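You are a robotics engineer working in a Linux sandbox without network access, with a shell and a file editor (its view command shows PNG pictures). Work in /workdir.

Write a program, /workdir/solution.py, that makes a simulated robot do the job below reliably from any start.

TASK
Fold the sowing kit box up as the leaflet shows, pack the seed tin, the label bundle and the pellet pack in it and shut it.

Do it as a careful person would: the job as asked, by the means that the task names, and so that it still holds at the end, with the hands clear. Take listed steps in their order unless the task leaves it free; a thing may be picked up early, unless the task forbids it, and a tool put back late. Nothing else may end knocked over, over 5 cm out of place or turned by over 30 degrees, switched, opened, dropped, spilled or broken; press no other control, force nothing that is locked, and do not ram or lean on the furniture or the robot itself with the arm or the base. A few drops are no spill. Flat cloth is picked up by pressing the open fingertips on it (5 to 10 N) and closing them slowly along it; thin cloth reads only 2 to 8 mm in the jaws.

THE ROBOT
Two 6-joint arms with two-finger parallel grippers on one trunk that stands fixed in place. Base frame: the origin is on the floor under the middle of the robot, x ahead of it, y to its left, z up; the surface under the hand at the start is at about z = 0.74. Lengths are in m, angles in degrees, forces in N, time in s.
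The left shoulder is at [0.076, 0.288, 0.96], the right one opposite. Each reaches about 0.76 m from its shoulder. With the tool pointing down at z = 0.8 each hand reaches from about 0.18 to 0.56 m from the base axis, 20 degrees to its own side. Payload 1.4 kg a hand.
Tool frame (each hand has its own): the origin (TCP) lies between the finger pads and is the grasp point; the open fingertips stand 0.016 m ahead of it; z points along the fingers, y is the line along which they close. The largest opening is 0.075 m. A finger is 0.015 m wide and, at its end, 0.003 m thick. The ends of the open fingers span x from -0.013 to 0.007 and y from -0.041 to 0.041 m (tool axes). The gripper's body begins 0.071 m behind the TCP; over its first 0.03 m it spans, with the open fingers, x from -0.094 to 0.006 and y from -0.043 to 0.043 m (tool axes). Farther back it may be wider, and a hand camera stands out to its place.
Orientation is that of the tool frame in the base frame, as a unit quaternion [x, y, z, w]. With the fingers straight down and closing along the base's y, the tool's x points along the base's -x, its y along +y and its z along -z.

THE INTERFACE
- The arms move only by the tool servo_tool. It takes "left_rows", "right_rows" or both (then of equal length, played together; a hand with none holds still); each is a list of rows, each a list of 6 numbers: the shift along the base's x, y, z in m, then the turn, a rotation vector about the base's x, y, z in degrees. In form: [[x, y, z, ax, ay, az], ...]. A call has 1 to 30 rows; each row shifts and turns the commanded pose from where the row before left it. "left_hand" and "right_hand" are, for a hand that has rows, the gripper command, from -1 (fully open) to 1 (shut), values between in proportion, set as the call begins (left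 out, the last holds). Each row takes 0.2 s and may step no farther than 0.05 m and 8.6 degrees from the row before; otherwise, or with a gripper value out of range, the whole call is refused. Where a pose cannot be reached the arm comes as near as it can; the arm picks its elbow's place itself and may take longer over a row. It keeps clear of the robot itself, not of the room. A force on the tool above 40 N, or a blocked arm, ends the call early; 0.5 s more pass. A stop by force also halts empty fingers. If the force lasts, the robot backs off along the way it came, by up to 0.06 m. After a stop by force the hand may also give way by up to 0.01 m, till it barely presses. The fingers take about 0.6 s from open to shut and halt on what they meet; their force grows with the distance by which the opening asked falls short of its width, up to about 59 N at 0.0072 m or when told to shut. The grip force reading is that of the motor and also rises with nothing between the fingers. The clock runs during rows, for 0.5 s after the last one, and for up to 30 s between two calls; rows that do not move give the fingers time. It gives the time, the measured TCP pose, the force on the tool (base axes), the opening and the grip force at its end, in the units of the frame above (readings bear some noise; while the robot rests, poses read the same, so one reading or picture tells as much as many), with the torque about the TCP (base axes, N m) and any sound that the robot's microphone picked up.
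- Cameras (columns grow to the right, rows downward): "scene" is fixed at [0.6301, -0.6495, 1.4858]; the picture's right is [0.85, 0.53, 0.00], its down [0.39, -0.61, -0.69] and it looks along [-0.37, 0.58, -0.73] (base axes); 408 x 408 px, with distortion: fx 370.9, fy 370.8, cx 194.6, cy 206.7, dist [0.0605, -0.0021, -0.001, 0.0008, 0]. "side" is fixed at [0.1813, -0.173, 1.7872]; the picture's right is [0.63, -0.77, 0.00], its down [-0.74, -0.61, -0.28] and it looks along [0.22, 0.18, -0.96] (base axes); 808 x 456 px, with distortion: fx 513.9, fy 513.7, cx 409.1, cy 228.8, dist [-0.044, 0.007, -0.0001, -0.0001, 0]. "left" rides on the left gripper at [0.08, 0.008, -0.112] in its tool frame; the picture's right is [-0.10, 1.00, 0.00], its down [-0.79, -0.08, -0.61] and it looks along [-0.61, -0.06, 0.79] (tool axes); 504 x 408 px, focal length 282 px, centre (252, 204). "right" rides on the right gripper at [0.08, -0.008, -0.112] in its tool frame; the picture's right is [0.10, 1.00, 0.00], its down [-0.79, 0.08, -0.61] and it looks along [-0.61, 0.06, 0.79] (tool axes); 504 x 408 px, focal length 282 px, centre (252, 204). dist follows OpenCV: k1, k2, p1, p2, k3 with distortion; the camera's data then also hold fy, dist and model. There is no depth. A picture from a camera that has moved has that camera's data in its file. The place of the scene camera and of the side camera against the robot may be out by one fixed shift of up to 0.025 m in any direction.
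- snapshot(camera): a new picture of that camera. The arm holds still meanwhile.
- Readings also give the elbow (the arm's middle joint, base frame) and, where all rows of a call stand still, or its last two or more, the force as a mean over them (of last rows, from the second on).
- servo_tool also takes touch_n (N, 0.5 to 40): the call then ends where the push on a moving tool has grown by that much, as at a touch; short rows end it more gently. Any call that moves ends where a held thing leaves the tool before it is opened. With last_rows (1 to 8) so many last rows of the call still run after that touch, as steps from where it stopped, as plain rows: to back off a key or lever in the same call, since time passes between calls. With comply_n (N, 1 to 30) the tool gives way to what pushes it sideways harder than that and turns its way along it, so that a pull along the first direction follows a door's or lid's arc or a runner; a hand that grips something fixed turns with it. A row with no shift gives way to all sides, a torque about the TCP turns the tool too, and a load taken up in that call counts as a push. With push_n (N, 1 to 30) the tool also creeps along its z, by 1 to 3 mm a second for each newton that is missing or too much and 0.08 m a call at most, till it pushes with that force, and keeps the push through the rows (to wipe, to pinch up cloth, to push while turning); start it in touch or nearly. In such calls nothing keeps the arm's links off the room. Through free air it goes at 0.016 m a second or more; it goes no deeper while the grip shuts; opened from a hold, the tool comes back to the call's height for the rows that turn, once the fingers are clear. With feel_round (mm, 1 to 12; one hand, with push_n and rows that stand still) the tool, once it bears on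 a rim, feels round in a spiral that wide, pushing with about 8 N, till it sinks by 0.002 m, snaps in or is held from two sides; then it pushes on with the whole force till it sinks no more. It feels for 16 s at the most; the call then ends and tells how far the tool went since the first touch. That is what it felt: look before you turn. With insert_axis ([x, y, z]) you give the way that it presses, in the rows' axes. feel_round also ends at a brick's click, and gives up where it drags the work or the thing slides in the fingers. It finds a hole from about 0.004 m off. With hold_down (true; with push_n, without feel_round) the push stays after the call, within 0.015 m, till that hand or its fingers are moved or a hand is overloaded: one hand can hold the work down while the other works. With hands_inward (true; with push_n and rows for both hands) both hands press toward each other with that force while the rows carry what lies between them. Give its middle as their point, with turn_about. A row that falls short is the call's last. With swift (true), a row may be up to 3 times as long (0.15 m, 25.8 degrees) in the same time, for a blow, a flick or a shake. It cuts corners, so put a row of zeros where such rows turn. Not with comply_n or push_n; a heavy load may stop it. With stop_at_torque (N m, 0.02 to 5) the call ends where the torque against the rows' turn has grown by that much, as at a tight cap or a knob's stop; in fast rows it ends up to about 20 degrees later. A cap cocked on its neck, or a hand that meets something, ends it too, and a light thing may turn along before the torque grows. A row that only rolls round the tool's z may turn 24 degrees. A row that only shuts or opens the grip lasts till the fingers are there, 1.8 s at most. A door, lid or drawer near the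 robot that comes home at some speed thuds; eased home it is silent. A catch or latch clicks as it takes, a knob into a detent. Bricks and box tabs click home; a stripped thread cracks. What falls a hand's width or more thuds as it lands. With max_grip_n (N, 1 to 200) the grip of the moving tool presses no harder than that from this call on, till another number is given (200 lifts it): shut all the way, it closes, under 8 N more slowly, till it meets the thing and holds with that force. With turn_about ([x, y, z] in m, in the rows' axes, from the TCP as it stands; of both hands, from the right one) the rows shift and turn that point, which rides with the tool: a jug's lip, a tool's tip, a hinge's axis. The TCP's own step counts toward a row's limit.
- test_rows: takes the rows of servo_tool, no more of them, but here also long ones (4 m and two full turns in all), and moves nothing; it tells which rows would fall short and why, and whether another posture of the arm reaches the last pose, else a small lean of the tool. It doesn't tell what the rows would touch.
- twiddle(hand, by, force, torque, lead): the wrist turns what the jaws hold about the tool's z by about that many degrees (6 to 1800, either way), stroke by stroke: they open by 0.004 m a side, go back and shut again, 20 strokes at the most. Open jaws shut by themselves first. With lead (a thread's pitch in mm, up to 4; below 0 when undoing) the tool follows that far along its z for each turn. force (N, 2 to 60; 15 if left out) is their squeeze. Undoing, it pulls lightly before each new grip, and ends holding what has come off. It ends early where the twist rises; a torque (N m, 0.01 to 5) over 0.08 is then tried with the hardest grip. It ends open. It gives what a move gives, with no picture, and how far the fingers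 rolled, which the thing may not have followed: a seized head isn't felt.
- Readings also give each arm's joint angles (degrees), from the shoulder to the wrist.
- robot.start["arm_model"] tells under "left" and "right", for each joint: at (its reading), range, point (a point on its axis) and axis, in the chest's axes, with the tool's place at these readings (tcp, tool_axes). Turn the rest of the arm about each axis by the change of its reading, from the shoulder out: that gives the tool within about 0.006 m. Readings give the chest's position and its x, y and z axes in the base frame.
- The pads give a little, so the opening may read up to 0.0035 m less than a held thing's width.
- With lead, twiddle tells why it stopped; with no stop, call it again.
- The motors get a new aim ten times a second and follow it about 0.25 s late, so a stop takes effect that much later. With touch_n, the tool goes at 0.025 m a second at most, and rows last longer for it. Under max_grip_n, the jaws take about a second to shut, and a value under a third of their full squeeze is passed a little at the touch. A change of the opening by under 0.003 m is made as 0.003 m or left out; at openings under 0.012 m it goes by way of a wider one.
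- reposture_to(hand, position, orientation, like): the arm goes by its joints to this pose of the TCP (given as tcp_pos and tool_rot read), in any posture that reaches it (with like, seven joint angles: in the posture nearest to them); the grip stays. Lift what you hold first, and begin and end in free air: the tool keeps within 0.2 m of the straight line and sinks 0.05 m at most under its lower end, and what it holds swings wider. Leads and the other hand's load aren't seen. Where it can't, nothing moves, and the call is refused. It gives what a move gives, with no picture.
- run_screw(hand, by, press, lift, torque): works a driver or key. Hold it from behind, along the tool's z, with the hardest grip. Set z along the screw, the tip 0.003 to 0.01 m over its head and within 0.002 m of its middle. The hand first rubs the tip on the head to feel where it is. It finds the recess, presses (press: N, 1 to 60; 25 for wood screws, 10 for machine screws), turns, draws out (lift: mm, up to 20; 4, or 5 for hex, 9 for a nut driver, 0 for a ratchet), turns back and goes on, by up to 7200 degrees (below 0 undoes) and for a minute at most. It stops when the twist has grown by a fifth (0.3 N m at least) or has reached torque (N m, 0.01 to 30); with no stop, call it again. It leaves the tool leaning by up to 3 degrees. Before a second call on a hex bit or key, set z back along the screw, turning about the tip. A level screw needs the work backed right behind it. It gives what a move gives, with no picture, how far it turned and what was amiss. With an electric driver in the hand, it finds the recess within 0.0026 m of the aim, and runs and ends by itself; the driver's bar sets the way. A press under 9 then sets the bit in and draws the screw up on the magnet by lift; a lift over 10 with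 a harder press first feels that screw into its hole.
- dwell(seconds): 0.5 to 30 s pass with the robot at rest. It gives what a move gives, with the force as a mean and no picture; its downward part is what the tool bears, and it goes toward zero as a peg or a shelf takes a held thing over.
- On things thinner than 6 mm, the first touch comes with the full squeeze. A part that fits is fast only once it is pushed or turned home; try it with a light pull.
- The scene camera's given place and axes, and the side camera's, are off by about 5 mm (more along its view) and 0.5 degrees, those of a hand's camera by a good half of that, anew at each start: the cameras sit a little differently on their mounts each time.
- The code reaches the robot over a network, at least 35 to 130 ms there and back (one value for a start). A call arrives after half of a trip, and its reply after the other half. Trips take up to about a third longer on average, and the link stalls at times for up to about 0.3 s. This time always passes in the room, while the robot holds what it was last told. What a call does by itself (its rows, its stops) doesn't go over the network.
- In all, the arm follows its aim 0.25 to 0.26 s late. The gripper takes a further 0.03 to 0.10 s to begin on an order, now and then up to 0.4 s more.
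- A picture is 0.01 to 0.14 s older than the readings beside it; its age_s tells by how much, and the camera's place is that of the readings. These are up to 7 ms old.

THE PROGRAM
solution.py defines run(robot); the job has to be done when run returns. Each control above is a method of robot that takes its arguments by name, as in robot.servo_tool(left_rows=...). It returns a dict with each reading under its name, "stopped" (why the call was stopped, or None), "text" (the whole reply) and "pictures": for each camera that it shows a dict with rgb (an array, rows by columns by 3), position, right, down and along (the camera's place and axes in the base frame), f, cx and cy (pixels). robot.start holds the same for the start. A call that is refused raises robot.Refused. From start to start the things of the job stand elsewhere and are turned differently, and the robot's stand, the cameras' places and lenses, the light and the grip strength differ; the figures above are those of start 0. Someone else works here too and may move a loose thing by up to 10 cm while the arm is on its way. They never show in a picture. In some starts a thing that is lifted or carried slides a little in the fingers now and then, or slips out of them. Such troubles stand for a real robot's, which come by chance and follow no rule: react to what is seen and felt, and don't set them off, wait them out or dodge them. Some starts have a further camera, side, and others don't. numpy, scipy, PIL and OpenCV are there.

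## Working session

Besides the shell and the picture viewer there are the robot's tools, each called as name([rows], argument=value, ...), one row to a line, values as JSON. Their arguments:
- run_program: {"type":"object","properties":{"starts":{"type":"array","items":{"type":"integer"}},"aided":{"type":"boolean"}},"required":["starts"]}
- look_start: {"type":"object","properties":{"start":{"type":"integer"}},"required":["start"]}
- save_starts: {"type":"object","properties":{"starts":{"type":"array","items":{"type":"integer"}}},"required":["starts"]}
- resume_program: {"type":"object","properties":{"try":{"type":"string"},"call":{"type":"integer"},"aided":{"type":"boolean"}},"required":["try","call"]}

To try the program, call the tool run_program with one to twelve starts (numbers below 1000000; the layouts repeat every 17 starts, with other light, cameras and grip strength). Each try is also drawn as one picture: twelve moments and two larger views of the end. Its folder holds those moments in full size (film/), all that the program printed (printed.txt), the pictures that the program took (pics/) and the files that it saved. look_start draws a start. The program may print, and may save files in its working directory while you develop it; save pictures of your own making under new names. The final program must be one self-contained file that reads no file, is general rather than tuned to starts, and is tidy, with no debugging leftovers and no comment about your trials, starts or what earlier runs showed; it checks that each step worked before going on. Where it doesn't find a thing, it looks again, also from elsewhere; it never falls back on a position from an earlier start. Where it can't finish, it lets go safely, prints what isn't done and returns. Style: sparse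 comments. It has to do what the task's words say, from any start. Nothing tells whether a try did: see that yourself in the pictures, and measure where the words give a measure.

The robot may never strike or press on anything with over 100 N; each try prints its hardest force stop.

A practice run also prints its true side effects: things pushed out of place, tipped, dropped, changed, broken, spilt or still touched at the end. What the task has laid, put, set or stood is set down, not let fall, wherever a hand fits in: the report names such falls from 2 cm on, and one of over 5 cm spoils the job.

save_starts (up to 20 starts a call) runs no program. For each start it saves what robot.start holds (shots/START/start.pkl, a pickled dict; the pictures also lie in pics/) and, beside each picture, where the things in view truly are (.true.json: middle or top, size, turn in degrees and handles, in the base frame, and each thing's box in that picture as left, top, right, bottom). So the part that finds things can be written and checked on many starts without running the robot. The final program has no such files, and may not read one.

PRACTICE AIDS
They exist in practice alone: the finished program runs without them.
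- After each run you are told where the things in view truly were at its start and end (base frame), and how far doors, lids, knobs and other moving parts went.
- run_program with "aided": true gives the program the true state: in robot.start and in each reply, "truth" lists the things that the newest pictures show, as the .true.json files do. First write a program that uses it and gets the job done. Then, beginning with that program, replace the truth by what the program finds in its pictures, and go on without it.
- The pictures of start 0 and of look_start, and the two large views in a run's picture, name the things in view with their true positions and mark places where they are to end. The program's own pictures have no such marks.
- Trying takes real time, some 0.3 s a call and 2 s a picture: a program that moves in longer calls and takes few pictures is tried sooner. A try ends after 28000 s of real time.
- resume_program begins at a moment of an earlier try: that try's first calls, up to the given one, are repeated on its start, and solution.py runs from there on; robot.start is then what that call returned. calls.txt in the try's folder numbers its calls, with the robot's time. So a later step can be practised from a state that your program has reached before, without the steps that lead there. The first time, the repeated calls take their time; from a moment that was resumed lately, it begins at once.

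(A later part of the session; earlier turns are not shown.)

run_program(starts=[69,70,71,72,74,75,76,77,78,80,81,83])

```text
start 69: the program ran to its end; ended at 2027 s after 1165 calls; force stops 2, the hardest at 40 N; side effects: none; picture: runs/090_start69/film.png
truly, at the start (base frame, m): sowing kit box middle [0.385, 0.115, 0.741], turned 43.0 degrees; seed tin middle [0.519, -0.279, 0.75], turned 110.0 degrees; sowing kit box inside top [0.384, 0.116, 0.743], turned 43.0 degrees; label bundle middle [0.606, -0.052, 0.749], turned 156.0 degrees; pellet pack middle [0.474, -0.129, 0.75], turned -116.0 degrees; sowing kit box back wall middle [0.317, 0.189, 0.741], turned to -0.0 degrees (shut 90.0, open 0.0); sowing kit box left back ear middle [0.24, 0.117, 0.741], turned to 0.0 degrees (shut 90.0, open 0.0); sowing kit box left side middle [0.308, 0.043, 0.741], turned to 0.0 degrees (shut 90.0, open 0.0); sowing kit box left front ear middle [0.378, -0.032, 0.741], turned to -0.0 degrees (shut 90.0, open 0.0); sowing kit box lid middle [0.252, 0.259, 0.741], turned to -0.0 degrees (shut 90.0, open 0.0); sowing kit box left lid wing middle [0.18, 0.196, 0.741], turned to 0.0 degrees (shut 90.0, open 0.0); sowing kit box right back ear middle [0.394, 0.26, 0.741], turned to 0.0 degrees (shut 90.0, open 0.0); sowing kit box right side middle [0.463, 0.187, 0.741], turned to -0.0 degrees (shut 90.0, open 0.0); sowing kit box front wall middle [0.454, 0.041, 0.741], turned to -0.0 degrees (shut 90.0, open 0.0); sowing kit box wall top middle [0.473, 0.021, 0.741], turned to -0.0 degrees (shut 90.0, open 0.0); sowing kit box right lid wing middle [0.32, 0.326, 0.741], turned to 0.0 degrees (shut 90.0, open 0.0)
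truly, at the end (base frame, m): sowing kit box middle [0.387, -0.055, 0.741], turned 6.0 degrees; seed tin middle [0.354, -0.076, 0.753], turned 95.0 degrees; sowing kit box inside top [0.387, -0.053, 0.743], turned 6.0 degrees; label bundle middle [0.376, -0.019, 0.752], turned 5.0 degrees; sowing kit box wall top middle [0.395, -0.128, 0.79], turned to 86.6 degrees (shut 90.0, open 0.0); sowing kit box left front ear middle [0.343, -0.133, 0.765], turned to 89.6 degrees (shut 90.0, open 0.0); sowing kit box front wall middle [0.395, -0.132, 0.766], turned to 89.4 degrees (shut 90.0, open 0.0); sowing kit box inner wall middle [0.394, -0.124, 0.766], turned to 92.5 degrees (shut 90.0, open 0.0); sowing kit box lid flap middle [0.394, -0.12, 0.766], turned to 86.0 degrees (shut 90.0, open 0.0); sowing kit box right front ear middle [0.447, -0.123, 0.766], turned to 89.6 degrees (shut 90.0, open 0.0); sowing kit box lid middle [0.386, -0.048, 0.788], turned to 93.8 degrees (shut 90.0, open 0.0); sowing kit box left side middle [0.307, -0.063, 0.766], turned to 91.4 degrees (shut 90.0, open 0.0); sowing kit box left lid wing middle [0.314, -0.058, 0.77], turned to 103.2 degrees (shut 90.0, open 0.0); sowing kit box right lid wing middle [0.459, -0.043, 0.77], turned to 103.3 degrees (shut 90.0, open 0.0); sowing kit box right side middle [0.468, -0.047, 0.766], turned to 89.7 degrees (shut 90.0, open 0.0); sowing kit box back wall middle [0.379, 0.022, 0.766], turned to 87.7 degrees (shut 90.0, open 0.0)
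truly, parts that move: sowing kit box back wall turns from 90 (shut) to 0 (open) degrees: -0 at the start, -1 to 90.7 on the way, 87.7 at the end; sowing kit box left back ear turns from 90 (shut) to 0 (open) degrees: 0 at the start, -76.9 to 159.1 on the way, 91.6 at the end; sowing kit box left side turns from 90 (shut) to 0 (open) degrees: 0 at the start, 0 to 160.3 on the way, 91.4 at the end; sowing kit box left front ear turns from 90 (shut) to 0 (open) degrees: -0 at the start, -76.9 to 160.2 on the way, 89.6 at the end; sowing kit box lid turns from 90 (shut) to 0 (open) degrees: -0 at the start, -0.5 to 93.8 on the way, 93.8 at the end; sowing kit box left lid wing turns from 90 (shut) to 0 (open) degrees: 0 at the start, 0 to 172 on the way, 103.2 at the end; sowing kit box right back ear turns from 90 (shut) to 0 (open) degrees: 0 at the start, -77.9 to 157.9 on the way, 91.7 at the end; sowing kit box right side turns from 90 (shut) to 0 (open) degrees: -0 at the start, -0 to 160.6 on the way, 89.7 at the end

start 70: the program ran to its end; ended at 1637 s after 908 calls; force stops 1, the hardest at 40 N; side effects: none; picture: runs/090_start70/film.png
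truly, at the start (base frame, m): sowing kit box middle [0.368, 0.241, 0.741], turned -3.0 degrees; seed tin middle [0.505, -0.062, 0.75], turned -78.0 degrees; sowing kit box inside top [0.368, 0.243, 0.743], turned -3.0 degrees; label bundle middle [0.299, -0.031, 0.749], turned 66.0 degrees; pellet pack middle [0.428, -0.035, 0.75], turned 77.0 degrees; sowing kit box left front ear middle [0.256, 0.145, 0.741], turned to -0.0 degrees (shut 90.0, open 0.0); sowing kit box left side middle [0.262, 0.247, 0.741], turned to -0.0 degrees (shut 90.0, open 0.0); sowing kit box front wall middle [0.362, 0.14, 0.741], turned to -0.0 degrees (shut 90.0, open 0.0); sowing kit box wall top middle [0.36, 0.113, 0.741], turned to -0.0 degrees (shut 90.0, open 0.0); sowing kit box inner wall middle [0.359, 0.086, 0.741], turned to 0.0 degrees (shut 90.0, open 0.0); sowing kit box left back ear middle [0.269, 0.348, 0.741], turned to 0.0 degrees (shut 90.0, open 0.0); sowing kit box right front ear middle [0.467, 0.132, 0.741], turned to -0.0 degrees (shut 90.0, open 0.0); sowing kit box back wall middle [0.374, 0.342, 0.741], turned to -0.0 degrees (shut 90.0, open 0.0); sowing kit box right side middle [0.473, 0.235, 0.741], turned to -0.0 degrees (shut 90.0, open 0.0); sowing kit box right back ear middle [0.479, 0.335, 0.741], turned to 0.0 degrees (shut 90.0, open 0.0); sowing kit box left lid wing middle [0.285, 0.446, 0.741], turned to 0.0 degrees (shut 90.0, open 0.0)
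truly, at the end (base frame, m): sowing kit box middle [0.389, -0.071, 0.741], turned 1.0 degrees; seed tin middle [0.349, -0.08, 0.753], turned -77.0 degrees; sowing kit box inside top [0.389, -0.069, 0.743], turned 1.0 degrees; label bundle middle [0.381, -0.024, 0.752], turned 1.0 degrees; pellet pack middle [0.409, -0.091, 0.753], turned 90.0 degrees; sowing kit box wall top middle [0.39, -0.144, 0.79], turned to 79.2 degrees (shut 90.0, open 0.0); sowing kit box front wall middle [0.39, -0.148, 0.766], turned to 89.5 degrees (shut 90.0, open 0.0); sowing kit box left front ear middle [0.338, -0.145, 0.765], turned to 89.6 degrees (shut 90.0, open 0.0); sowing kit box inner wall middle [0.39, -0.141, 0.767], turned to 99.8 degrees (shut 90.0, open 0.0); sowing kit box lid flap middle [0.39, -0.136, 0.769], turned to 87.4 degrees (shut 90.0, open 0.0); sowing kit box right front ear middle [0.441, -0.144, 0.765], turned to 89.6 degrees (shut 90.0, open 0.0); sowing kit box lid middle [0.389, -0.064, 0.789], turned to 92.4 degrees (shut 90.0, open 0.0); sowing kit box left lid wing middle [0.316, -0.068, 0.771], turned to 103.2 degrees (shut 90.0, open 0.0); sowing kit box left side middle [0.308, -0.072, 0.766], turned to 91.5 degrees (shut 90.0, open 0.0); sowing kit box right lid wing middle [0.462, -0.067, 0.771], turned to 103.3 degrees (shut 90.0, open 0.0); sowing kit box right side middle [0.47, -0.07, 0.766], turned to 91.5 degrees (shut 90.0, open 0.0)
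truly, parts that move: sowing kit box left front ear turns from 90 (shut) to 0 (open) degrees: -0 at the start, -74.9 to 160 on the way, 89.6 at the end; sowing kit box left side turns from 90 (shut) to 0 (open) degrees: -0 at the start, -0 to 161.6 on the way, 91.5 at the end; sowing kit box front wall turns from 90 (shut) to 0 (open) degrees: -0 at the start, -4 to 90.6 on the way, 89.5 at the end; sowing kit box wall top turns from 90 (shut) to 0 (open) degrees: -0 at the start, -0.8 to 97.4 on the way, 79.2 at the end; sowing kit box inner wall turns from 90 (shut) to 0 (open) degrees: 0 at the start, 0 to 112.2 on the way, 99.8 at the end; sowing kit box left back ear turns from 90 (shut) to 0 (open) degrees: 0 at the start, -75.3 to 162.6 on the way, 95.5 at the end; sowing kit box right front ear turns from 90 (shut) to 0 (open) degrees: -0 at the start, -77.2 to 150.3 on the way, 89.6 at the end; sowing kit box back wall turns from 90 (shut) to 0 (open) degrees: -0 at the start, -0.4 to 91.1 on the way, 87.9 at the end

start 71: the program ran to its end; ended at 1580 s after 891 calls; force stops 0; side effects: none; picture: runs/090_start71/film.png
truly, at the start (base frame, m): sowing kit box middle [0.325, 0.219, 0.741], turned -14.0 degrees; seed tin middle [0.45, -0.058, 0.75], turned 179.0 degrees; sowing kit box inside top [0.325, 0.221, 0.743], turned -14.0 degrees; label bundle middle [0.359, -0.134, 0.749], turned -114.0 degrees; pellet pack middle [0.453, -0.212, 0.75], turned 128.0 degrees; sowing kit box right side middle [0.427, 0.194, 0.741], turned to -0.0 degrees (shut 90.0, open 0.0); sowing kit box front wall middle [0.301, 0.121, 0.741], turned to -0.0 degrees (shut 90.0, open 0.0); sowing kit box right front ear middle [0.403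, 0.094, 0.741], turned to -0.0 degrees (shut 90.0, open 0.0); sowing kit box wall top middle [0.294, 0.095, 0.741], turned to -0.0 degrees (shut 90.0, open 0.0); sowing kit box inner wall middle [0.288, 0.068, 0.741], turned to 0.0 degrees (shut 90.0, open 0.0); sowing kit box back wall middle [0.348, 0.317, 0.741], turned to -0.0 degrees (shut 90.0, open 0.0); sowing kit box left side middle [0.222, 0.244, 0.741], turned to -0.0 degrees (shut 90.0, open 0.0); sowing kit box right back ear middle [0.451, 0.291, 0.741], turned to 0.0 degrees (shut 90.0, open 0.0); sowing kit box left front ear middle [0.198, 0.145, 0.741], turned to -0.0 degrees (shut 90.0, open 0.0); sowing kit box left back ear middle [0.246, 0.341, 0.741], turned to 0.0 degrees (shut 90.0, open 0.0); sowing kit box lid middle [0.371, 0.41, 0.741], turned to 0.0 degrees (shut 90.0, open 0.0)
truly, at the end (base frame, m): sowing kit box middle [0.375, -0.05, 0.741], turned -1.0 degrees; seed tin middle [0.342, -0.065, 0.753], turned 169.0 degrees; label bundle middle [0.364, -0.003, 0.752], turned -1.0 degrees; pellet pack middle [0.402, -0.068, 0.753], turned -91.0 degrees; sowing kit box wall top middle [0.374, -0.124, 0.79], turned to 79.3 degrees (shut 90.0, open 0.0); sowing kit box front wall middle [0.374, -0.127, 0.766], turned to 89.5 degrees (shut 90.0, open 0.0); sowing kit box inner wall middle [0.374, -0.12, 0.767], turned to 99.7 degrees (shut 90.0, open 0.0); sowing kit box left front ear middle [0.322, -0.123, 0.765], turned to 89.6 degrees (shut 90.0, open 0.0); sowing kit box lid flap middle [0.374, -0.116, 0.767], turned to 86.1 degrees (shut 90.0, open 0.0); sowing kit box right front ear middle [0.425, -0.124, 0.765], turned to 89.6 degrees (shut 90.0, open 0.0); sowing kit box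 lid middle [0.375, -0.043, 0.788], turned to 93.7 degrees (shut 90.0, open 0.0); sowing kit box left lid wing middle [0.302, -0.045, 0.77], turned to 103.3 degrees (shut 90.0, open 0.0); sowing kit box left side middle [0.294, -0.049, 0.766], turned to 91.5 degrees (shut 90.0, open 0.0); sowing kit box right side middle [0.455, -0.051, 0.766], turned to 91.5 degrees (shut 90.0, open 0.0); leaflet middle [0.713, 0.254, 0.873], turned -87.0 degrees; sowing kit box back wall middle [0.375, 0.027, 0.766], turned to 87.6 degrees (shut 90.0, open 0.0)
truly, parts that move: sowing kit box right side turns from 90 (shut) to 0 (open) degrees: -0 at the start, -0 to 162.5 on the way, 91.5 at the end; sowing kit box front wall turns from 90 (shut) to 0 (open) degrees: -0 at the start, -3.8 to 90.6 on the way, 89.5 at the end; sowing kit box right front ear turns from 90 (shut) to 0 (open) degrees: -0 at the start, -78.3 to 151.8 on the way, 89.6 at the end; sowing kit box wall top turns from 90 (shut) to 0 (open) degrees: -0 at the start, -0.6 to 97.2 on the way, 79.3 at the end; sowing kit box inner wall turns from 90 (shut) to 0 (open) degrees: 0 at the start, 0 to 109.9 on the way, 99.7 at the end; sowing kit box back wall turns from 90 (shut) to 0 (open) degrees: -0 at the start, -1.5 to 90.9 on the way, 87.6 at the end; sowing kit box left side turns from 90 (shut) to 0 (open) degrees: -0 at the start, -0 to 162.5 on the way, 91.5 at the end; sowing kit box right back ear turns from 90 (shut) to 0 (open) degrees: 0 at the start, -78.8 to 162 on the way, 91.4 at the end

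start 72: the program ran to its end; ended at 2640 s after 1461 calls; force stops 3, the hardest at 40 N; side effects: none; picture: runs/090_start72/film.png
truly, at the start (base frame, m): sowing kit box middle [0.396, 0.126, 0.741], turned -4.0 degrees; seed tin middle [0.64, -0.06, 0.75], turned 154.0 degrees; sowing kit box inside top [0.396, 0.128, 0.743], turned -4.0 degrees; label bundle middle [0.54, -0.19, 0.749], turned 154.0 degrees; pellet pack middle [0.535, -0.094, 0.75], turned -54.0 degrees; sowing kit box back wall middle [0.402, 0.227, 0.741], turned to -0.0 degrees (shut 90.0, open 0.0); sowing kit box left back ear middle [0.297, 0.233, 0.741], turned to 0.0 degrees (shut 90.0, open 0.0); sowing kit box left side middle [0.29, 0.133, 0.741], turned to -0.0 degrees (shut 90.0, open 0.0); sowing kit box lid middle [0.409, 0.322, 0.741], turned to 0.0 degrees (shut 90.0, open 0.0); sowing kit box left lid wing middle [0.314, 0.331, 0.741], turned to 0.0 degrees (shut 90.0, open 0.0); sowing kit box right back ear middle [0.507, 0.219, 0.741], turned to 0.0 degrees (shut 90.0, open 0.0); sowing kit box right side middle [0.501, 0.119, 0.741], turned to -0.0 degrees (shut 90.0, open 0.0); sowing kit box front wall middle [0.389, 0.025, 0.741], turned to -0.0 degrees (shut 90.0, open 0.0); sowing kit box left front ear middle [0.283, 0.031, 0.741], turned to -0.0 degrees (shut 90.0, open 0.0); sowing kit box wall top middle [0.387, -0.002, 0.741], turned to -0.0 degrees (shut 90.0, open 0.0); sowing kit box inner wall middle [0.385, -0.029, 0.741], turned to 0.0 degrees (shut 90.0, open 0.0)
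truly, at the end (base frame, m): sowing kit box middle [0.4, -0.04, 0.742], turned -1.0 degrees; seed tin middle [0.64, -0.06, 0.75], turned 154.0 degrees; sowing kit box inside top [0.4, -0.039, 0.743], turned -1.0 degrees; label bundle middle [0.472, -0.28, 0.749], turned -180.0 degrees; pellet pack middle [0.357, -0.318, 0.75], turned -90.0 degrees; sowing kit box lid flap middle [0.404, 0.247, 0.742], turned to 0.4 degrees (shut 90.0, open 0.0); sowing kit box wall top middle [0.399, -0.148, 0.783], turned to 18.7 degrees (shut 90.0, open 0.0); sowing kit box inner wall middle [0.399, -0.129, 0.798], turned to 77.8 degrees (shut 90.0, open 0.0); sowing kit box left lid wing middle [0.308, 0.16, 0.742], turned to 0.4 degrees (shut 90.0, open 0.0); sowing kit box lid middle [0.403, 0.156, 0.741], turned to 0.1 degrees (shut 90.0, open 0.0); sowing kit box front wall middle [0.399, -0.132, 0.761], turned to 51.8 degrees (shut 90.0, open 0.0); sowing kit box left front ear middle [0.348, -0.113, 0.765], turned to 88.6 degrees (shut 90.0, open 0.0); sowing kit box right front ear middle [0.453, -0.117, 0.767], turned to 84.8 degrees (shut 90.0, open 0.0); sowing kit box right lid wing middle [0.498, 0.158, 0.742], turned to 0.7 degrees (shut 90.0, open 0.0); sowing kit box back wall middle [0.402, 0.061, 0.742], turned to -0.1 degrees (shut 90.0, open 0.0); sowing kit box left side middle [0.319, -0.039, 0.766], turned to 91.9 degrees (shut 90.0, open 0.0)
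truly, parts that move: sowing kit box back wall turns from 90 (shut) to 0 (open) degrees: -0 at the start, -1 to 5.8 on the way, -0.1 at the end; sowing kit box left back ear turns from 90 (shut) to 0 (open) degrees: 0 at the start, -77.9 to 167.9 on the way, 98.2 at the end; sowing kit box left side turns from 90 (shut) to 0 (open) degrees: -0 at the start, -0 to 162.3 on the way, 91.9 at the end; sowing kit box lid turns from 90 (shut) to 0 (open) degrees: 0 at the start, -0.5 to 3.8 on the way, 0.1 at the end; sowing kit box left lid wing turns from 90 (shut) to 0 (open) degrees: 0 at the start, 0 to 0.8 on the way, 0.4 at the end; sowing kit box right back ear turns from 90 (shut) to 0 (open) degrees: 0 at the start, -22.4 to 145.3 on the way, 85.9 at the end; sowing kit box right side turns from 90 (shut) to 0 (open) degrees: -0 at the start, -0 to 146.2 on the way, 86.7 at the end; sowing kit box front wall turns from 90 (shut) to 0 (open) degrees: -0 at the start, -0.9 to 91.4 on the way, 51.8 at the end
Not done: could not push the right side upright (every try failed), nor what follows it.

start 74: the program ran to its end; ended at 1534 s after 864 calls; force stops 0; side effects: none; picture: runs/090_start74/film.png
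truly, at the start (base frame, m): sowing kit box middle [0.45, 0.149, 0.741], turned -21.0 degrees; seed tin middle [0.719, -0.104, 0.75], turned 8.0 degrees; sowing kit box inside top [0.451, 0.15, 0.743], turned -21.0 degrees; label bundle middle [0.641, -0.238, 0.749], turned 179.0 degrees; pellet pack middle [0.483, -0.146, 0.75], turned -46.0 degrees; sowing kit box left front ear middle [0.315, 0.09, 0.741], turned to -0.0 degrees (shut 90.0, open 0.0); sowing kit box left side middle [0.351, 0.186, 0.741], turned to -0.0 degrees (shut 90.0, open 0.0); sowing kit box front wall middle [0.415, 0.054, 0.741], turned to -0.0 degrees (shut 90.0, open 0.0); sowing kit box wall top middle [0.405, 0.029, 0.741], turned to -0.0 degrees (shut 90.0, open 0.0); sowing kit box inner wall middle [0.396, 0.003, 0.741], turned to 0.0 degrees (shut 90.0, open 0.0); sowing kit box left back ear middle [0.387, 0.279, 0.741], turned to 0.0 degrees (shut 90.0, open 0.0); sowing kit box back wall middle [0.486, 0.243, 0.741], turned to -0.0 degrees (shut 90.0, open 0.0); sowing kit box right front ear middle [0.513, 0.016, 0.741], turned to -0.0 degrees (shut 90.0, open 0.0); sowing kit box right side middle [0.549, 0.111, 0.741], turned to -0.0 degrees (shut 90.0, open 0.0); sowing kit box left lid wing middle [0.431, 0.369, 0.741], turned to 0.0 degrees (shut 90.0, open 0.0); sowing kit box right back ear middle [0.584, 0.205, 0.741], turned to 0.0 degrees (shut 90.0, open 0.0)
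truly, at the end (base frame, m): sowing kit box middle [0.367, -0.04, 0.741], turned 0.0 degrees; seed tin middle [0.399, -0.057, 0.753], turned -36.0 degrees; sowing kit box inside top [0.367, -0.039, 0.743], turned 0.0 degrees; label bundle middle [0.378, -0.005, 0.752], turned -179.0 degrees; pellet pack middle [0.34, -0.061, 0.753], turned 91.0 degrees; sowing kit box wall top middle [0.368, -0.114, 0.79], turned to 80.5 degrees (shut 90.0, open 0.0); sowing kit box front wall middle [0.368, -0.117, 0.766], turned to 89.5 degrees (shut 90.0, open 0.0); sowing kit box inner wall middle [0.368, -0.11, 0.767], turned to 98.6 degrees (shut 90.0, open 0.0); sowing kit box left front ear middle [0.316, -0.114, 0.765], turned to 89.6 degrees (shut 90.0, open 0.0); sowing kit box right front ear middle [0.42, -0.113, 0.765], turned to 89.6 degrees (shut 90.0, open 0.0); sowing kit box lid flap middle [0.368, -0.106, 0.763], turned to 85.1 degrees (shut 90.0, open 0.0); sowing kit box lid middle [0.367, -0.034, 0.786], turned to 94.7 degrees (shut 90.0, open 0.0); sowing kit box left side middle [0.287, -0.041, 0.766], turned to 91.5 degrees (shut 90.0, open 0.0); sowing kit box left lid wing middle [0.295, -0.036, 0.768], turned to 103.1 degrees (shut 90.0, open 0.0); sowing kit box right side middle [0.448, -0.04, 0.766], turned to 91.5 degrees (shut 90.0, open 0.0); sowing kit box right lid wing middle [0.44, -0.035, 0.768], turned to 103.4 degrees (shut 90.0, open 0.0)
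truly, parts that move: sowing kit box left front ear turns from 90 (shut) to 0 (open) degrees: -0 at the start, -76.6 to 157.8 on the way, 89.6 at the end; sowing kit box left side turns from 90 (shut) to 0 (open) degrees: -0 at the start, -0 to 162 on the way, 91.5 at the end; sowing kit box front wall turns from 90 (shut) to 0 (open) degrees: -0 at the start, -3.4 to 90.6 on the way, 89.5 at the end; sowing kit box wall top turns from 90 (shut) to 0 (open) degrees: -0 at the start, -0.9 to 97.3 on the way, 80.5 at the end; sowing kit box inner wall turns from 90 (shut) to 0 (open) degrees: 0 at the start, 0 to 110 on the way, 98.6 at the end; sowing kit box left back ear turns from 90 (shut) to 0 (open) degrees: 0 at the start, -77.1 to 163.4 on the way, 94.7 at the end; sowing kit box back wall turns from 90 (shut) to 0 (open) degrees: -0 at the start, -1.3 to 91.3 on the way, 88 at the end; sowing kit box right front ear turns from 90 (shut) to 0 (open) degrees: -0 at the start, -75.5 to 149 on the way, 89.6 at the end

start 75: the program ran to its end; ended at 1668 s after 954 calls; force stops 1, the hardest at 40 N; side effects: none; picture: runs/090_start75/film.png
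truly, at the start (base frame, m): sowing kit box middle [0.413, 0.3, 0.741], turned 27.0 degrees; seed tin middle [0.537, -0.134, 0.75], turned -30.0 degrees; sowing kit box inside top [0.412, 0.302, 0.743], turned 27.0 degrees; label bundle middle [0.623, -0.007, 0.749], turned 121.0 degrees; pellet pack middle [0.452, 0.057, 0.75], turned -16.0 degrees; sowing kit box left side middle [0.319, 0.253, 0.741], turned to -0.0 degrees (shut 90.0, open 0.0); sowing kit box left front ear middle [0.365, 0.161, 0.741], turned to -0.0 degrees (shut 90.0, open 0.0); sowing kit box left back ear middle [0.274, 0.342, 0.741], turned to 0.0 degrees (shut 90.0, open 0.0); sowing kit box front wall middle [0.459, 0.211, 0.741], turned to -0.0 degrees (shut 90.0, open 0.0); sowing kit box wall top middle [0.471, 0.186, 0.741], turned to -0.0 degrees (shut 90.0, open 0.0); sowing kit box back wall middle [0.367, 0.39, 0.741], turned to -0.0 degrees (shut 90.0, open 0.0); sowing kit box inner wall middle [0.483, 0.162, 0.741], turned to 0.0 degrees (shut 90.0, open 0.0); sowing kit box right side middle [0.507, 0.348, 0.741], turned to 0.0 degrees (shut 90.0, open 0.0); sowing kit box left lid wing middle [0.238, 0.435, 0.741], turned to 0.0 degrees (shut 90.0, open 0.0); sowing kit box right front ear middle [0.553, 0.257, 0.741], turned to -0.0 degrees (shut 90.0, open 0.0); sowing kit box lid middle [0.324, 0.475, 0.741], turned to -0.0 degrees (shut 90.0, open 0.0)
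truly, at the end (base frame, m): sowing kit box middle [0.382, -0.037, 0.741], turned 2.0 degrees; seed tin middle [0.342, -0.056, 0.753], turned -58.0 degrees; sowing kit box inside top [0.382, -0.036, 0.743], turned 2.0 degrees; label bundle middle [0.384, 0.017, 0.752], turned -178.0 degrees; pellet pack middle [0.402, -0.064, 0.753], turned 93.0 degrees; sowing kit box wall top middle [0.384, -0.111, 0.79], turned to 79.9 degrees (shut 90.0, open 0.0); sowing kit box front wall middle [0.384, -0.114, 0.766], turned to 89.5 degrees (shut 90.0, open 0.0); sowing kit box left front ear middle [0.333, -0.113, 0.765], turned to 89.6 degrees (shut 90.0, open 0.0); sowing kit box inner wall middle [0.384, -0.107, 0.767], turned to 99.2 degrees (shut 90.0, open 0.0); sowing kit box lid flap middle [0.384, -0.103, 0.764], turned to 84.8 degrees (shut 90.0, open 0.0); sowing kit box right front ear middle [0.436, -0.109, 0.765], turned to 89.6 degrees (shut 90.0, open 0.0); sowing kit box lid middle [0.381, -0.03, 0.786], turned to 94.9 degrees (shut 90.0, open 0.0); sowing kit box left side middle [0.301, -0.04, 0.766], turned to 91.6 degrees (shut 90.0, open 0.0); sowing kit box left lid wing middle [0.309, -0.035, 0.768], turned to 102.9 degrees (shut 90.0, open 0.0); sowing kit box back wall middle [0.379, 0.04, 0.766], turned to 87.6 degrees (shut 90.0, open 0.0); sowing kit box left back ear middle [0.325, 0.034, 0.765], turned to 89.5 degrees (shut 90.0, open 0.0)
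truly, parts that move: sowing kit box left side turns from 90 (shut) to 0 (open) degrees: -0 at the start, -0 to 162.2 on the way, 91.6 at the end; sowing kit box left front ear turns from 90 (shut) to 0 (open) degrees: -0 at the start, -77.1 to 162.4 on the way, 89.6 at the end; sowing kit box left back ear turns from 90 (shut) to 0 (open) degrees: 0 at the start, -77.5 to 161.6 on the way, 89.5 at the end; sowing kit box front wall turns from 90 (shut) to 0 (open) degrees: -0 at the start, -2.6 to 90.8 on the way, 89.5 at the end; sowing kit box wall top turns from 90 (shut) to 0 (open) degrees: -0 at the start, -0.7 to 97.7 on the way, 79.9 at the end; sowing kit box back wall turns from 90 (shut) to 0 (open) degrees: -0 at the start, -1.1 to 91.1 on the way, 87.6 at the end; sowing kit box inner wall turns from 90 (shut) to 0 (open) degrees: 0 at the start, 0 to 110 on the way, 99.2 at the end; sowing kit box right side turns from 90 (shut) to 0 (open) degrees: 0 at the start, 0 to 160.6 on the way, 91.5 at the end

start 76: the program ran to its end; ended at 1822 s after 1003 calls; force stops 1, the hardest at 40 N; side effects: none; picture: runs/090_start76/film.png
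truly, at the start (base frame, m): sowing kit box middle [0.313, 0.242, 0.741], turned -22.0 degrees; seed tin middle [0.494, 0.183, 0.75], turned 12.0 degrees; sowing kit box inside top [0.313, 0.244, 0.743], turned -22.0 degrees; label bundle middle [0.395, -0.089, 0.749], turned 75.0 degrees; pellet pack middle [0.293, -0.036, 0.75], turned -24.0 degrees; sowing kit box inner wall middle [0.254, 0.099, 0.741], turned to 0.0 degrees (shut 90.0, open 0.0); sowing kit box wall top middle [0.264, 0.124, 0.741], turned to -0.0 degrees (shut 90.0, open 0.0); sowing kit box left side middle [0.215, 0.282, 0.741], turned to -0.0 degrees (shut 90.0, open 0.0); sowing kit box back wall middle [0.351, 0.336, 0.741], turned to -0.0 degrees (shut 90.0, open 0.0); sowing kit box front wall middle [0.275, 0.149, 0.741], turned to -0.0 degrees (shut 90.0, open 0.0); sowing kit box right side middle [0.411, 0.202, 0.741], turned to -0.0 degrees (shut 90.0, open 0.0); sowing kit box right front ear middle [0.372, 0.108, 0.741], turned to -0.0 degrees (shut 90.0, open 0.0); sowing kit box left back ear middle [0.253, 0.375, 0.741], turned to 0.0 degrees (shut 90.0, open 0.0); sowing kit box left front ear middle [0.176, 0.187, 0.741], turned to -0.0 degrees (shut 90.0, open 0.0); sowing kit box right back ear middle [0.448, 0.295, 0.741], turned to 0.0 degrees (shut 90.0, open 0.0); sowing kit box lid middle [0.387, 0.424, 0.741], turned to 0.0 degrees (shut 90.0, open 0.0)
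truly, at the end (base frame, m): sowing kit box middle [0.384, -0.064, 0.741], turned -2.0 degrees; seed tin middle [0.343, -0.078, 0.753], turned -5.0 degrees; label bundle middle [0.375, -0.02, 0.752], turned -2.0 degrees; pellet pack middle [0.402, -0.088, 0.753], turned -93.0 degrees; sowing kit box wall top middle [0.381, -0.137, 0.79], turned to 79.2 degrees (shut 90.0, open 0.0); sowing kit box front wall middle [0.381, -0.141, 0.766], turned to 89.5 degrees (shut 90.0, open 0.0); leaflet middle [0.664, 0.347, 0.873], turned -83.0 degrees; sowing kit box inner wall middle [0.381, -0.134, 0.767], turned to 99.8 degrees (shut 90.0, open 0.0); sowing kit box left front ear middle [0.329, -0.135, 0.765], turned to 89.6 degrees (shut 90.0, open 0.0); sowing kit box lid flap middle [0.381, -0.129, 0.768], turned to 87.1 degrees (shut 90.0, open 0.0); sowing kit box right front ear middle [0.433, -0.139, 0.765], turned to 89.6 degrees (shut 90.0, open 0.0); sowing kit box lid middle [0.384, -0.058, 0.788], turned to 92.8 degrees (shut 90.0, open 0.0); sowing kit box left lid wing middle [0.311, -0.057, 0.77], turned to 102.6 degrees (shut 90.0, open 0.0); sowing kit box left side middle [0.303, -0.061, 0.766], turned to 91.5 degrees (shut 90.0, open 0.0); sowing kit box right lid wing middle [0.457, -0.063, 0.77], turned to 103.3 degrees (shut 90.0, open 0.0); sowing kit box right side middle [0.465, -0.067, 0.766], turned to 91.5 degrees (shut 90.0, open 0.0)
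truly, parts that move: sowing kit box inner wall turns from 90 (shut) to 0 (open) degrees: 0 at the start, 0 to 110.3 on the way, 99.8 at the end; sowing kit box wall top turns from 90 (shut) to 0 (open) degrees: -0 at the start, -0.6 to 96.8 on the way, 79.2 at the end; sowing kit box left side turns from 90 (shut) to 0 (open) degrees: -0 at the start, -0 to 162.1 on the way, 91.5 at the end; sowing kit box back wall turns from 90 (shut) to 0 (open) degrees: -0 at the start, -1.3 to 91.1 on the way, 88.2 at the end; sowing kit box front wall turns from 90 (shut) to 0 (open) degrees: -0 at the start, -3.3 to 90.6 on the way, 89.5 at the end; sowing kit box right side turns from 90 (shut) to 0 (open) degrees: -0 at the start, -0 to 162.2 on the way, 91.5 at the end; sowing kit box right front ear turns from 90 (shut) to 0 (open) degrees: -0 at the start, -77 to 153.8 on the way, 89.6 at the end; sowing kit box left back ear turns from 90 (shut) to 0 (open) degrees: 0 at the start, -77.2 to 160.8 on the way, 96.4 at the end

start 77: the program ran to its end; ended at 666 s after 343 calls; force stops 0; side effects: none; picture: runs/090_start77/film.png
truly, at the start (base frame, m): sowing kit box middle [0.43, 0.21, 0.742], turned -15.0 degrees; seed tin middle [0.527, -0.131, 0.75], turned -91.0 degrees; sowing kit box inside top [0.43, 0.211, 0.743], turned -15.0 degrees; label bundle middle [0.298, -0.073, 0.749], turned 77.0 degrees; pellet pack middle [0.44, -0.049, 0.75], turned 77.0 degrees; sowing kit box left side middle [0.327, 0.236, 0.742], turned to -0.0 degrees (shut 90.0, open 0.0); sowing kit box left front ear middle [0.302, 0.137, 0.742], turned to 0.0 degrees (shut 90.0, open 0.0); sowing kit box front wall middle [0.404, 0.112, 0.741],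 turned to 0.0 degrees (shut 90.0, open 0.0); sowing kit box left back ear middle [0.353, 0.333, 0.742], turned to 0.0 degrees (shut 90.0, open 0.0); sowing kit box wall top middle [0.398, 0.086, 0.741], turned to 0.0 degrees (shut 90.0, open 0.0); sowing kit box inner wall middle [0.391, 0.06, 0.741], turned to 0.0 degrees (shut 90.0, open 0.0); sowing kit box back wall middle [0.455, 0.307, 0.742], turned to -0.0 degrees (shut 90.0, open 0.0); sowing kit box right side middle [0.532, 0.183, 0.742], turned to -0.0 degrees (shut 90.0, open 0.0); sowing kit box right front ear middle [0.506, 0.084, 0.742], turned to -0.0 degrees (shut 90.0, open 0.0); sowing kit box left lid wing middle [0.388, 0.427, 0.741], turned to 0.0 degrees (shut 90.0, open 0.0); sowing kit box right back ear middle [0.557, 0.28, 0.742], turned to 0.0 degrees (shut 90.0, open 0.0)
truly, at the end (base frame, m): sowing kit box middle [0.365, -0.04, 0.741], turned -2.0 degrees; seed tin middle [0.455, -0.297, 0.75], turned -82.0 degrees; sowing kit box inside top [0.365, -0.038, 0.743], turned -2.0 degrees; label bundle middle [0.335, -0.28, 0.749], turned -1.0 degrees; pellet pack middle [0.554, -0.318, 0.75], turned 90.0 degrees; sowing kit box lid flap middle [0.374, 0.247, 0.742], turned to 0.3 degrees (shut 90.0, open 0.0); sowing kit box inner wall middle [0.36, -0.195, 0.742], turned to 0.2 degrees (shut 90.0, open 0.0); sowing kit box wall top middle [0.361, -0.168, 0.742], turned to -0.2 degrees (shut 90.0, open 0.0); sowing kit box lid middle [0.371, 0.156, 0.742], turned to -0.0 degrees (shut 90.0, open 0.0); sowing kit box left lid wing middle [0.276, 0.162, 0.742], turned to 0.4 degrees (shut 90.0, open 0.0); sowing kit box front wall middle [0.362, -0.141, 0.742], turned to 0.1 degrees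 (shut 90.0, open 0.0); sowing kit box right lid wing middle [0.467, 0.156, 0.742], turned to 0.3 degrees (shut 90.0, open 0.0); sowing kit box left front ear middle [0.257, -0.139, 0.745], turned to 0.3 degrees (shut 90.0, open 0.0); sowing kit box right front ear middle [0.467, -0.146, 0.742], turned to 0.1 degrees (shut 90.0, open 0.0); leaflet middle [0.708, 0.3, 0.873], turned -85.0 degrees; sowing kit box back wall middle [0.368, 0.061, 0.742], turned to 0.0 degrees (shut 90.0, open 0.0)
truly, parts that move: sowing kit box left side turns from 90 (shut) to 0 (open) degrees: -0 at the start, -0 to 8.7 on the way, 8.5 at the end; sowing kit box left front ear turns from 90 (shut) to 0 (open) degrees: 0 at the start, 0 to 0.4 on the way, 0.3 at the end; sowing kit box front wall turns from 90 (shut) to 0 (open) degrees: 0 at the start, 0 to 0.3 on the way, 0.1 at the end; sowing kit box left back ear turns from 90 (shut) to 0 (open) degrees: 0 at the start, 0 to 0.6 on the way, 0.5 at the end; sowing kit box wall top turns from 90 (shut) to 0 (open) degrees: 0 at the start, -0.2 to 0 on the way, -0.2 at the end; sowing kit box inner wall turns from 90 (shut) to 0 (open) degrees: 0 at the start, 0 to 0.2 on the way, 0.2 at the end; sowing kit box back wall turns from 90 (shut) to 0 (open) degrees: -0 at the start, -0.2 to 0.3 on the way, 0 at the end; sowing kit box right side turns from 90 (shut) to 0 (open) degrees: -0 at the start, -0 to 0.1 on the way, 0.1 at the end
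Not done: could not lift the left side (every try failed), nor what follows it.

start 78: the program ran to its end; ended at 1764 s after 966 calls; force stops 0; side effects: none; picture: runs/090_start78/film.png
truly, at the start (base frame, m): sowing kit box middle [0.456, 0.175, 0.741], turned 3.0 degrees; seed tin middle [0.634, -0.216, 0.75], turned -161.0 degrees; sowing kit box inside top [0.456, 0.177, 0.743], turned 3.0 degrees; label bundle middle [0.637, 0.006, 0.749], turned 128.0 degrees; pellet pack middle [0.499, -0.116, 0.75], turned -159.0 degrees; sowing kit box left side middle [0.35, 0.17, 0.741], turned to -0.0 degrees (shut 90.0, open 0.0); sowing kit box left front ear middle [0.355, 0.068, 0.741], turned to -0.0 degrees (shut 90.0, open 0.0); sowing kit box left back ear middle [0.346, 0.27, 0.741], turned to 0.0 degrees (shut 90.0, open 0.0); sowing kit box front wall middle [0.46, 0.074, 0.741], turned to -0.0 degrees (shut 90.0, open 0.0); sowing kit box wall top middle [0.462, 0.047, 0.741], turned to -0.0 degrees (shut 90.0, open 0.0); sowing kit box inner wall middle [0.463, 0.02, 0.741], turned to 0.0 degrees (shut 90.0, open 0.0); sowing kit box back wall middle [0.452, 0.276, 0.741], turned to -0.0 degrees (shut 90.0, open 0.0); sowing kit box left lid wing middle [0.352, 0.37, 0.741], turned to 0.0 degrees (shut 90.0, open 0.0); sowing kit box right side middle [0.562, 0.18, 0.741], turned to -0.0 degrees (shut 90.0, open 0.0); sowing kit box right front ear middle [0.566, 0.077, 0.741], turned to -0.0 degrees (shut 90.0, open 0.0); sowing kit box lid middle [0.448, 0.371, 0.741], turned to 0.0 degrees (shut 90.0, open 0.0)
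truly, at the end (base frame, m): sowing kit box middle [0.423, -0.054, 0.741], turned 0.0 degrees; seed tin middle [0.454, -0.072, 0.753], turned 166.0 degrees; sowing kit box inside top [0.423, -0.052, 0.743], turned 0.0 degrees; label bundle middle [0.434, -0.007, 0.752], turned -180.0 degrees; pellet pack middle [0.394, -0.072, 0.753], turned -90.0 degrees; sowing kit box wall top middle [0.423, -0.127, 0.79], turned to 79.2 degrees (shut 90.0, open 0.0); sowing kit box left front ear middle [0.372, -0.128, 0.765], turned to 89.6 degrees (shut 90.0, open 0.0); sowing kit box front wall middle [0.423, -0.131, 0.766], turned to 89.5 degrees (shut 90.0, open 0.0); sowing kit box inner wall middle [0.423, -0.123, 0.767], turned to 99.8 degrees (shut 90.0, open 0.0); sowing kit box lid flap middle [0.423, -0.119, 0.768], turned to 86.7 degrees (shut 90.0, open 0.0); sowing kit box right front ear middle [0.475, -0.127, 0.765], turned to 89.6 degrees (shut 90.0, open 0.0); sowing kit box lid middle [0.423, -0.047, 0.789], turned to 93.0 degrees (shut 90.0, open 0.0); sowing kit box left side middle [0.342, -0.054, 0.766], turned to 91.3 degrees (shut 90.0, open 0.0); sowing kit box left lid wing middle [0.35, -0.05, 0.771], turned to 103.3 degrees (shut 90.0, open 0.0); sowing kit box right lid wing middle [0.496, -0.049, 0.771], turned to 103.3 degrees (shut 90.0, open 0.0); sowing kit box right side middle [0.504, -0.053, 0.766], turned to 91.4 degrees (shut 90.0, open 0.0)
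truly, parts that move: sowing kit box left side turns from 90 (shut) to 0 (open) degrees: -0 at the start, -0.1 to 154.3 on the way, 91.3 at the end; sowing kit box left front ear turns from 90 (shut) to 0 (open) degrees: -0 at the start, -49.8 to 155.9 on the way, 89.6 at the end; sowing kit box left back ear turns from 90 (shut) to 0 (open) degrees: 0 at the start, -50.2 to 154.2 on the way, 92.2 at the end; sowing kit box front wall turns from 90 (shut) to 0 (open) degrees: -0 at the start, -12.8 to 90.6 on the way, 89.5 at the end; sowing kit box wall top turns from 90 (shut) to 0 (open) degrees: -0 at the start, -0.5 to 97.3 on the way, 79.2 at the end; sowing kit box inner wall turns from 90 (shut) to 0 (open) degrees: 0 at the start, 0 to 110.7 on the way, 99.8 at the end; sowing kit box back wall turns from 90 (shut) to 0 (open) degrees: -0 at the start, -1.1 to 90.9 on the way, 87.6 at the end; sowing kit box left lid wing turns from 90 (shut) to 0 (open) degrees: 0 at the start, 0 to 172 on the way, 103.3 at the end

start 80: the program ran to its end; ended at 1487 s after 838 calls; force stops 0; side effects: none; picture: runs/090_start80/film.png
truly, at the start (base frame, m): sowing kit box middle [0.374, 0.121, 0.741], turned 2.0 degrees; seed tin middle [0.378, -0.208, 0.75], turned -127.0 degrees; sowing kit box inside top [0.374, 0.122, 0.743], turned 2.0 degrees; label bundle middle [0.566, -0.202, 0.749], turned 37.0 degrees; pellet pack middle [0.691, -0.197, 0.75], turned 155.0 degrees; sowing kit box left front ear middle [0.272, 0.015, 0.741], turned to -0.0 degrees (shut 90.0, open 0.0); sowing kit box left side middle [0.269, 0.118, 0.741], turned to -0.0 degrees (shut 90.0, open 0.0); sowing kit box front wall middle [0.377, 0.02,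 0.741], turned to -0.0 degrees (shut 90.0, open 0.0); sowing kit box wall top middle [0.378, -0.008, 0.741], turned to -0.0 degrees (shut 90.0, open 0.0); sowing kit box inner wall middle [0.379, -0.035, 0.741], turned to 0.0 degrees (shut 90.0, open 0.0); sowing kit box left back ear middle [0.266, 0.218, 0.741], turned to 0.0 degrees (shut 90.0, open 0.0); sowing kit box back wall middle [0.372, 0.221, 0.741], turned to -0.0 degrees (shut 90.0, open 0.0); sowing kit box right front ear middle [0.483, 0.021, 0.741], turned to -0.0 degrees (shut 90.0, open 0.0); sowing kit box right side middle [0.48, 0.123, 0.741], turned to -0.0 degrees (shut 90.0, open 0.0); sowing kit box left lid wing middle [0.274, 0.317, 0.741], turned to 0.0 degrees (shut 90.0, open 0.0); sowing kit box right back ear middle [0.477, 0.224, 0.741], turned to 0.0 degrees (shut 90.0, open 0.0)
truly, at the end (base frame, m): sowing kit box middle [0.381, -0.038, 0.741], turned 1.0 degrees; seed tin middle [0.343, -0.054, 0.753], turned -140.0 degrees; sowing kit box inside top [0.381, -0.037, 0.743], turned 1.0 degrees; label bundle middle [0.373, 0.007, 0.752], turned 1.0 degrees; pellet pack middle [0.402, -0.054, 0.753], turned -89.0 degrees; sowing kit box wall top middle [0.382, -0.112, 0.79], turned to 79.4 degrees (shut 90.0, open 0.0); sowing kit box front wall middle [0.382, -0.115, 0.766], turned to 89.5 degrees (shut 90.0, open 0.0); sowing kit box left front ear middle [0.33, -0.112, 0.765], turned to 89.6 degrees (shut 90.0, open 0.0); sowing kit box inner wall middle [0.382, -0.108, 0.767], turned to 99.6 degrees (shut 90.0, open 0.0); sowing kit box lid flap middle [0.382, -0.103, 0.763], turned to 85.0 degrees (shut 90.0, open 0.0); sowing kit box right front ear middle [0.434, -0.111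, 0.765], turned to 89.6 degrees (shut 90.0, open 0.0); sowing kit box lid middle [0.381, -0.031, 0.786], turned to 94.8 degrees (shut 90.0, open 0.0); sowing kit box left side middle [0.3, -0.039, 0.766], turned to 91.5 degrees (shut 90.0, open 0.0); sowing kit box back wall middle [0.38, 0.039, 0.766], turned to 87.8 degrees (shut 90.0, open 0.0); sowing kit box left lid wing middle [0.308, -0.034, 0.768], turned to 103.1 degrees (shut 90.0, open 0.0); sowing kit box left back ear middle [0.327, 0.033, 0.765], turned to 93.5 degrees (shut 90.0, open 0.0)
truly, parts that move: sowing kit box left front ear turns from 90 (shut) to 0 (open) degrees: -0 at the start, -77.1 to 159 on the way, 89.6 at the end; sowing kit box left side turns from 90 (shut) to 0 (open) degrees: -0 at the start, -0 to 162.2 on the way, 91.5 at the end; sowing kit box front wall turns from 90 (shut) to 0 (open) degrees: -0 at the start, -4.5 to 90.6 on the way, 89.5 at the end; sowing kit box wall top turns from 90 (shut) to 0 (open) degrees: -0 at the start, -0.6 to 97 on the way, 79.4 at the end; sowing kit box inner wall turns from 90 (shut) to 0 (open) degrees: 0 at the start, 0 to 109.8 on the way, 99.6 at the end; sowing kit box left back ear turns from 90 (shut) to 0 (open) degrees: 0 at the start, -77.5 to 161.1 on the way, 93.5 at the end; sowing kit box back wall turns from 90 (shut) to 0 (open) degrees: -0 at the start, -1.1 to 91.3 on the way, 87.8 at the end; sowing kit box right front ear turns from 90 (shut) to 0 (open) degrees: -0 at the start, -78.2 to 154.1 on the way, 89.6 at the end

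start 81: the program ran to its end; ended at 1942 s after 1044 calls; force stops 0; side effects: none; picture: runs/090_start81/film.png
truly, at the start (base frame, m): sowing kit box middle [0.459, 0.148, 0.741], turned 18.0 degrees; seed tin middle [0.531, -0.086, 0.75], turned 12.0 degrees; sowing kit box inside top [0.459, 0.15, 0.743], turned 18.0 degrees; label bundle middle [0.753, -0.137, 0.749], turned -131.0 degrees; pellet pack middle [0.559, -0.287, 0.75], turned -12.0 degrees; sowing kit box left side middle [0.359, 0.115, 0.741], turned to 0.0 degrees (shut 90.0, open 0.0); sowing kit box left front ear middle [0.391, 0.018, 0.741], turned to -0.0 degrees (shut 90.0, open 0.0); sowing kit box left back ear middle [0.327, 0.21, 0.741], turned to 0.0 degrees (shut 90.0, open 0.0); sowing kit box front wall middle [0.491, 0.053, 0.741], turned to -0.0 degrees (shut 90.0, open 0.0); sowing kit box wall top middle [0.5, 0.027, 0.741], turned to -0.0 degrees (shut 90.0, open 0.0); sowing kit box back wall middle [0.427, 0.244, 0.741], turned to -0.0 degrees (shut 90.0, open 0.0); sowing kit box inner wall middle [0.508, 0.001, 0.741], turned to 0.0 degrees (shut 90.0, open 0.0); sowing kit box left lid wing middle [0.306, 0.307, 0.741], turned to 0.0 degrees (shut 90.0, open 0.0); sowing kit box right side middle [0.559, 0.182, 0.741], turned to -0.0 degrees (shut 90.0, open 0.0); sowing kit box lid middle [0.397, 0.335, 0.741], turned to -0.0 degrees (shut 90.0, open 0.0); sowing kit box right front ear middle [0.592, 0.085, 0.741], turned to -0.0 degrees (shut 90.0, open 0.0)
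truly, at the end (base frame, m): sowing kit box middle [0.416, -0.035, 0.741], turned 4.0 degrees; seed tin middle [0.376, -0.047, 0.753], turned 31.0 degrees; sowing kit box inside top [0.416, -0.033, 0.743], turned 4.0 degrees; label bundle middle [0.407, 0.007, 0.752], turned -178.0 degrees; pellet pack middle [0.437, -0.054, 0.753], turned 94.0 degrees; sowing kit box wall top middle [0.421, -0.108, 0.79], turned to 79.2 degrees (shut 90.0, open 0.0); sowing kit box left front ear middle [0.37, -0.111, 0.765], turned to 89.6 degrees (shut 90.0, open 0.0); sowing kit box front wall middle [0.421, -0.111, 0.766], turned to 89.5 degrees (shut 90.0, open 0.0); sowing kit box inner wall middle [0.421, -0.104, 0.767], turned to 99.8 degrees (shut 90.0, open 0.0); sowing kit box lid flap middle [0.421, -0.101, 0.763], turned to 87.5 degrees (shut 90.0, open 0.0); sowing kit box right front ear middle [0.473, -0.104, 0.766], turned to 89.6 degrees (shut 90.0, open 0.0); sowing kit box lid middle [0.416, -0.03, 0.786], turned to 92.7 degrees (shut 90.0, open 0.0); sowing kit box left side middle [0.336, -0.04, 0.766], turned to 91.6 degrees (shut 90.0, open 0.0); sowing kit box back wall middle [0.411, 0.042, 0.766], turned to 89.9 degrees (shut 90.0, open 0.0); sowing kit box left lid wing middle [0.343, -0.036, 0.768], turned to 101.2 degrees (shut 90.0, open 0.0); sowing kit box left back ear middle [0.358, 0.03, 0.765], turned to 100.2 degrees (shut 90.0, open 0.0)
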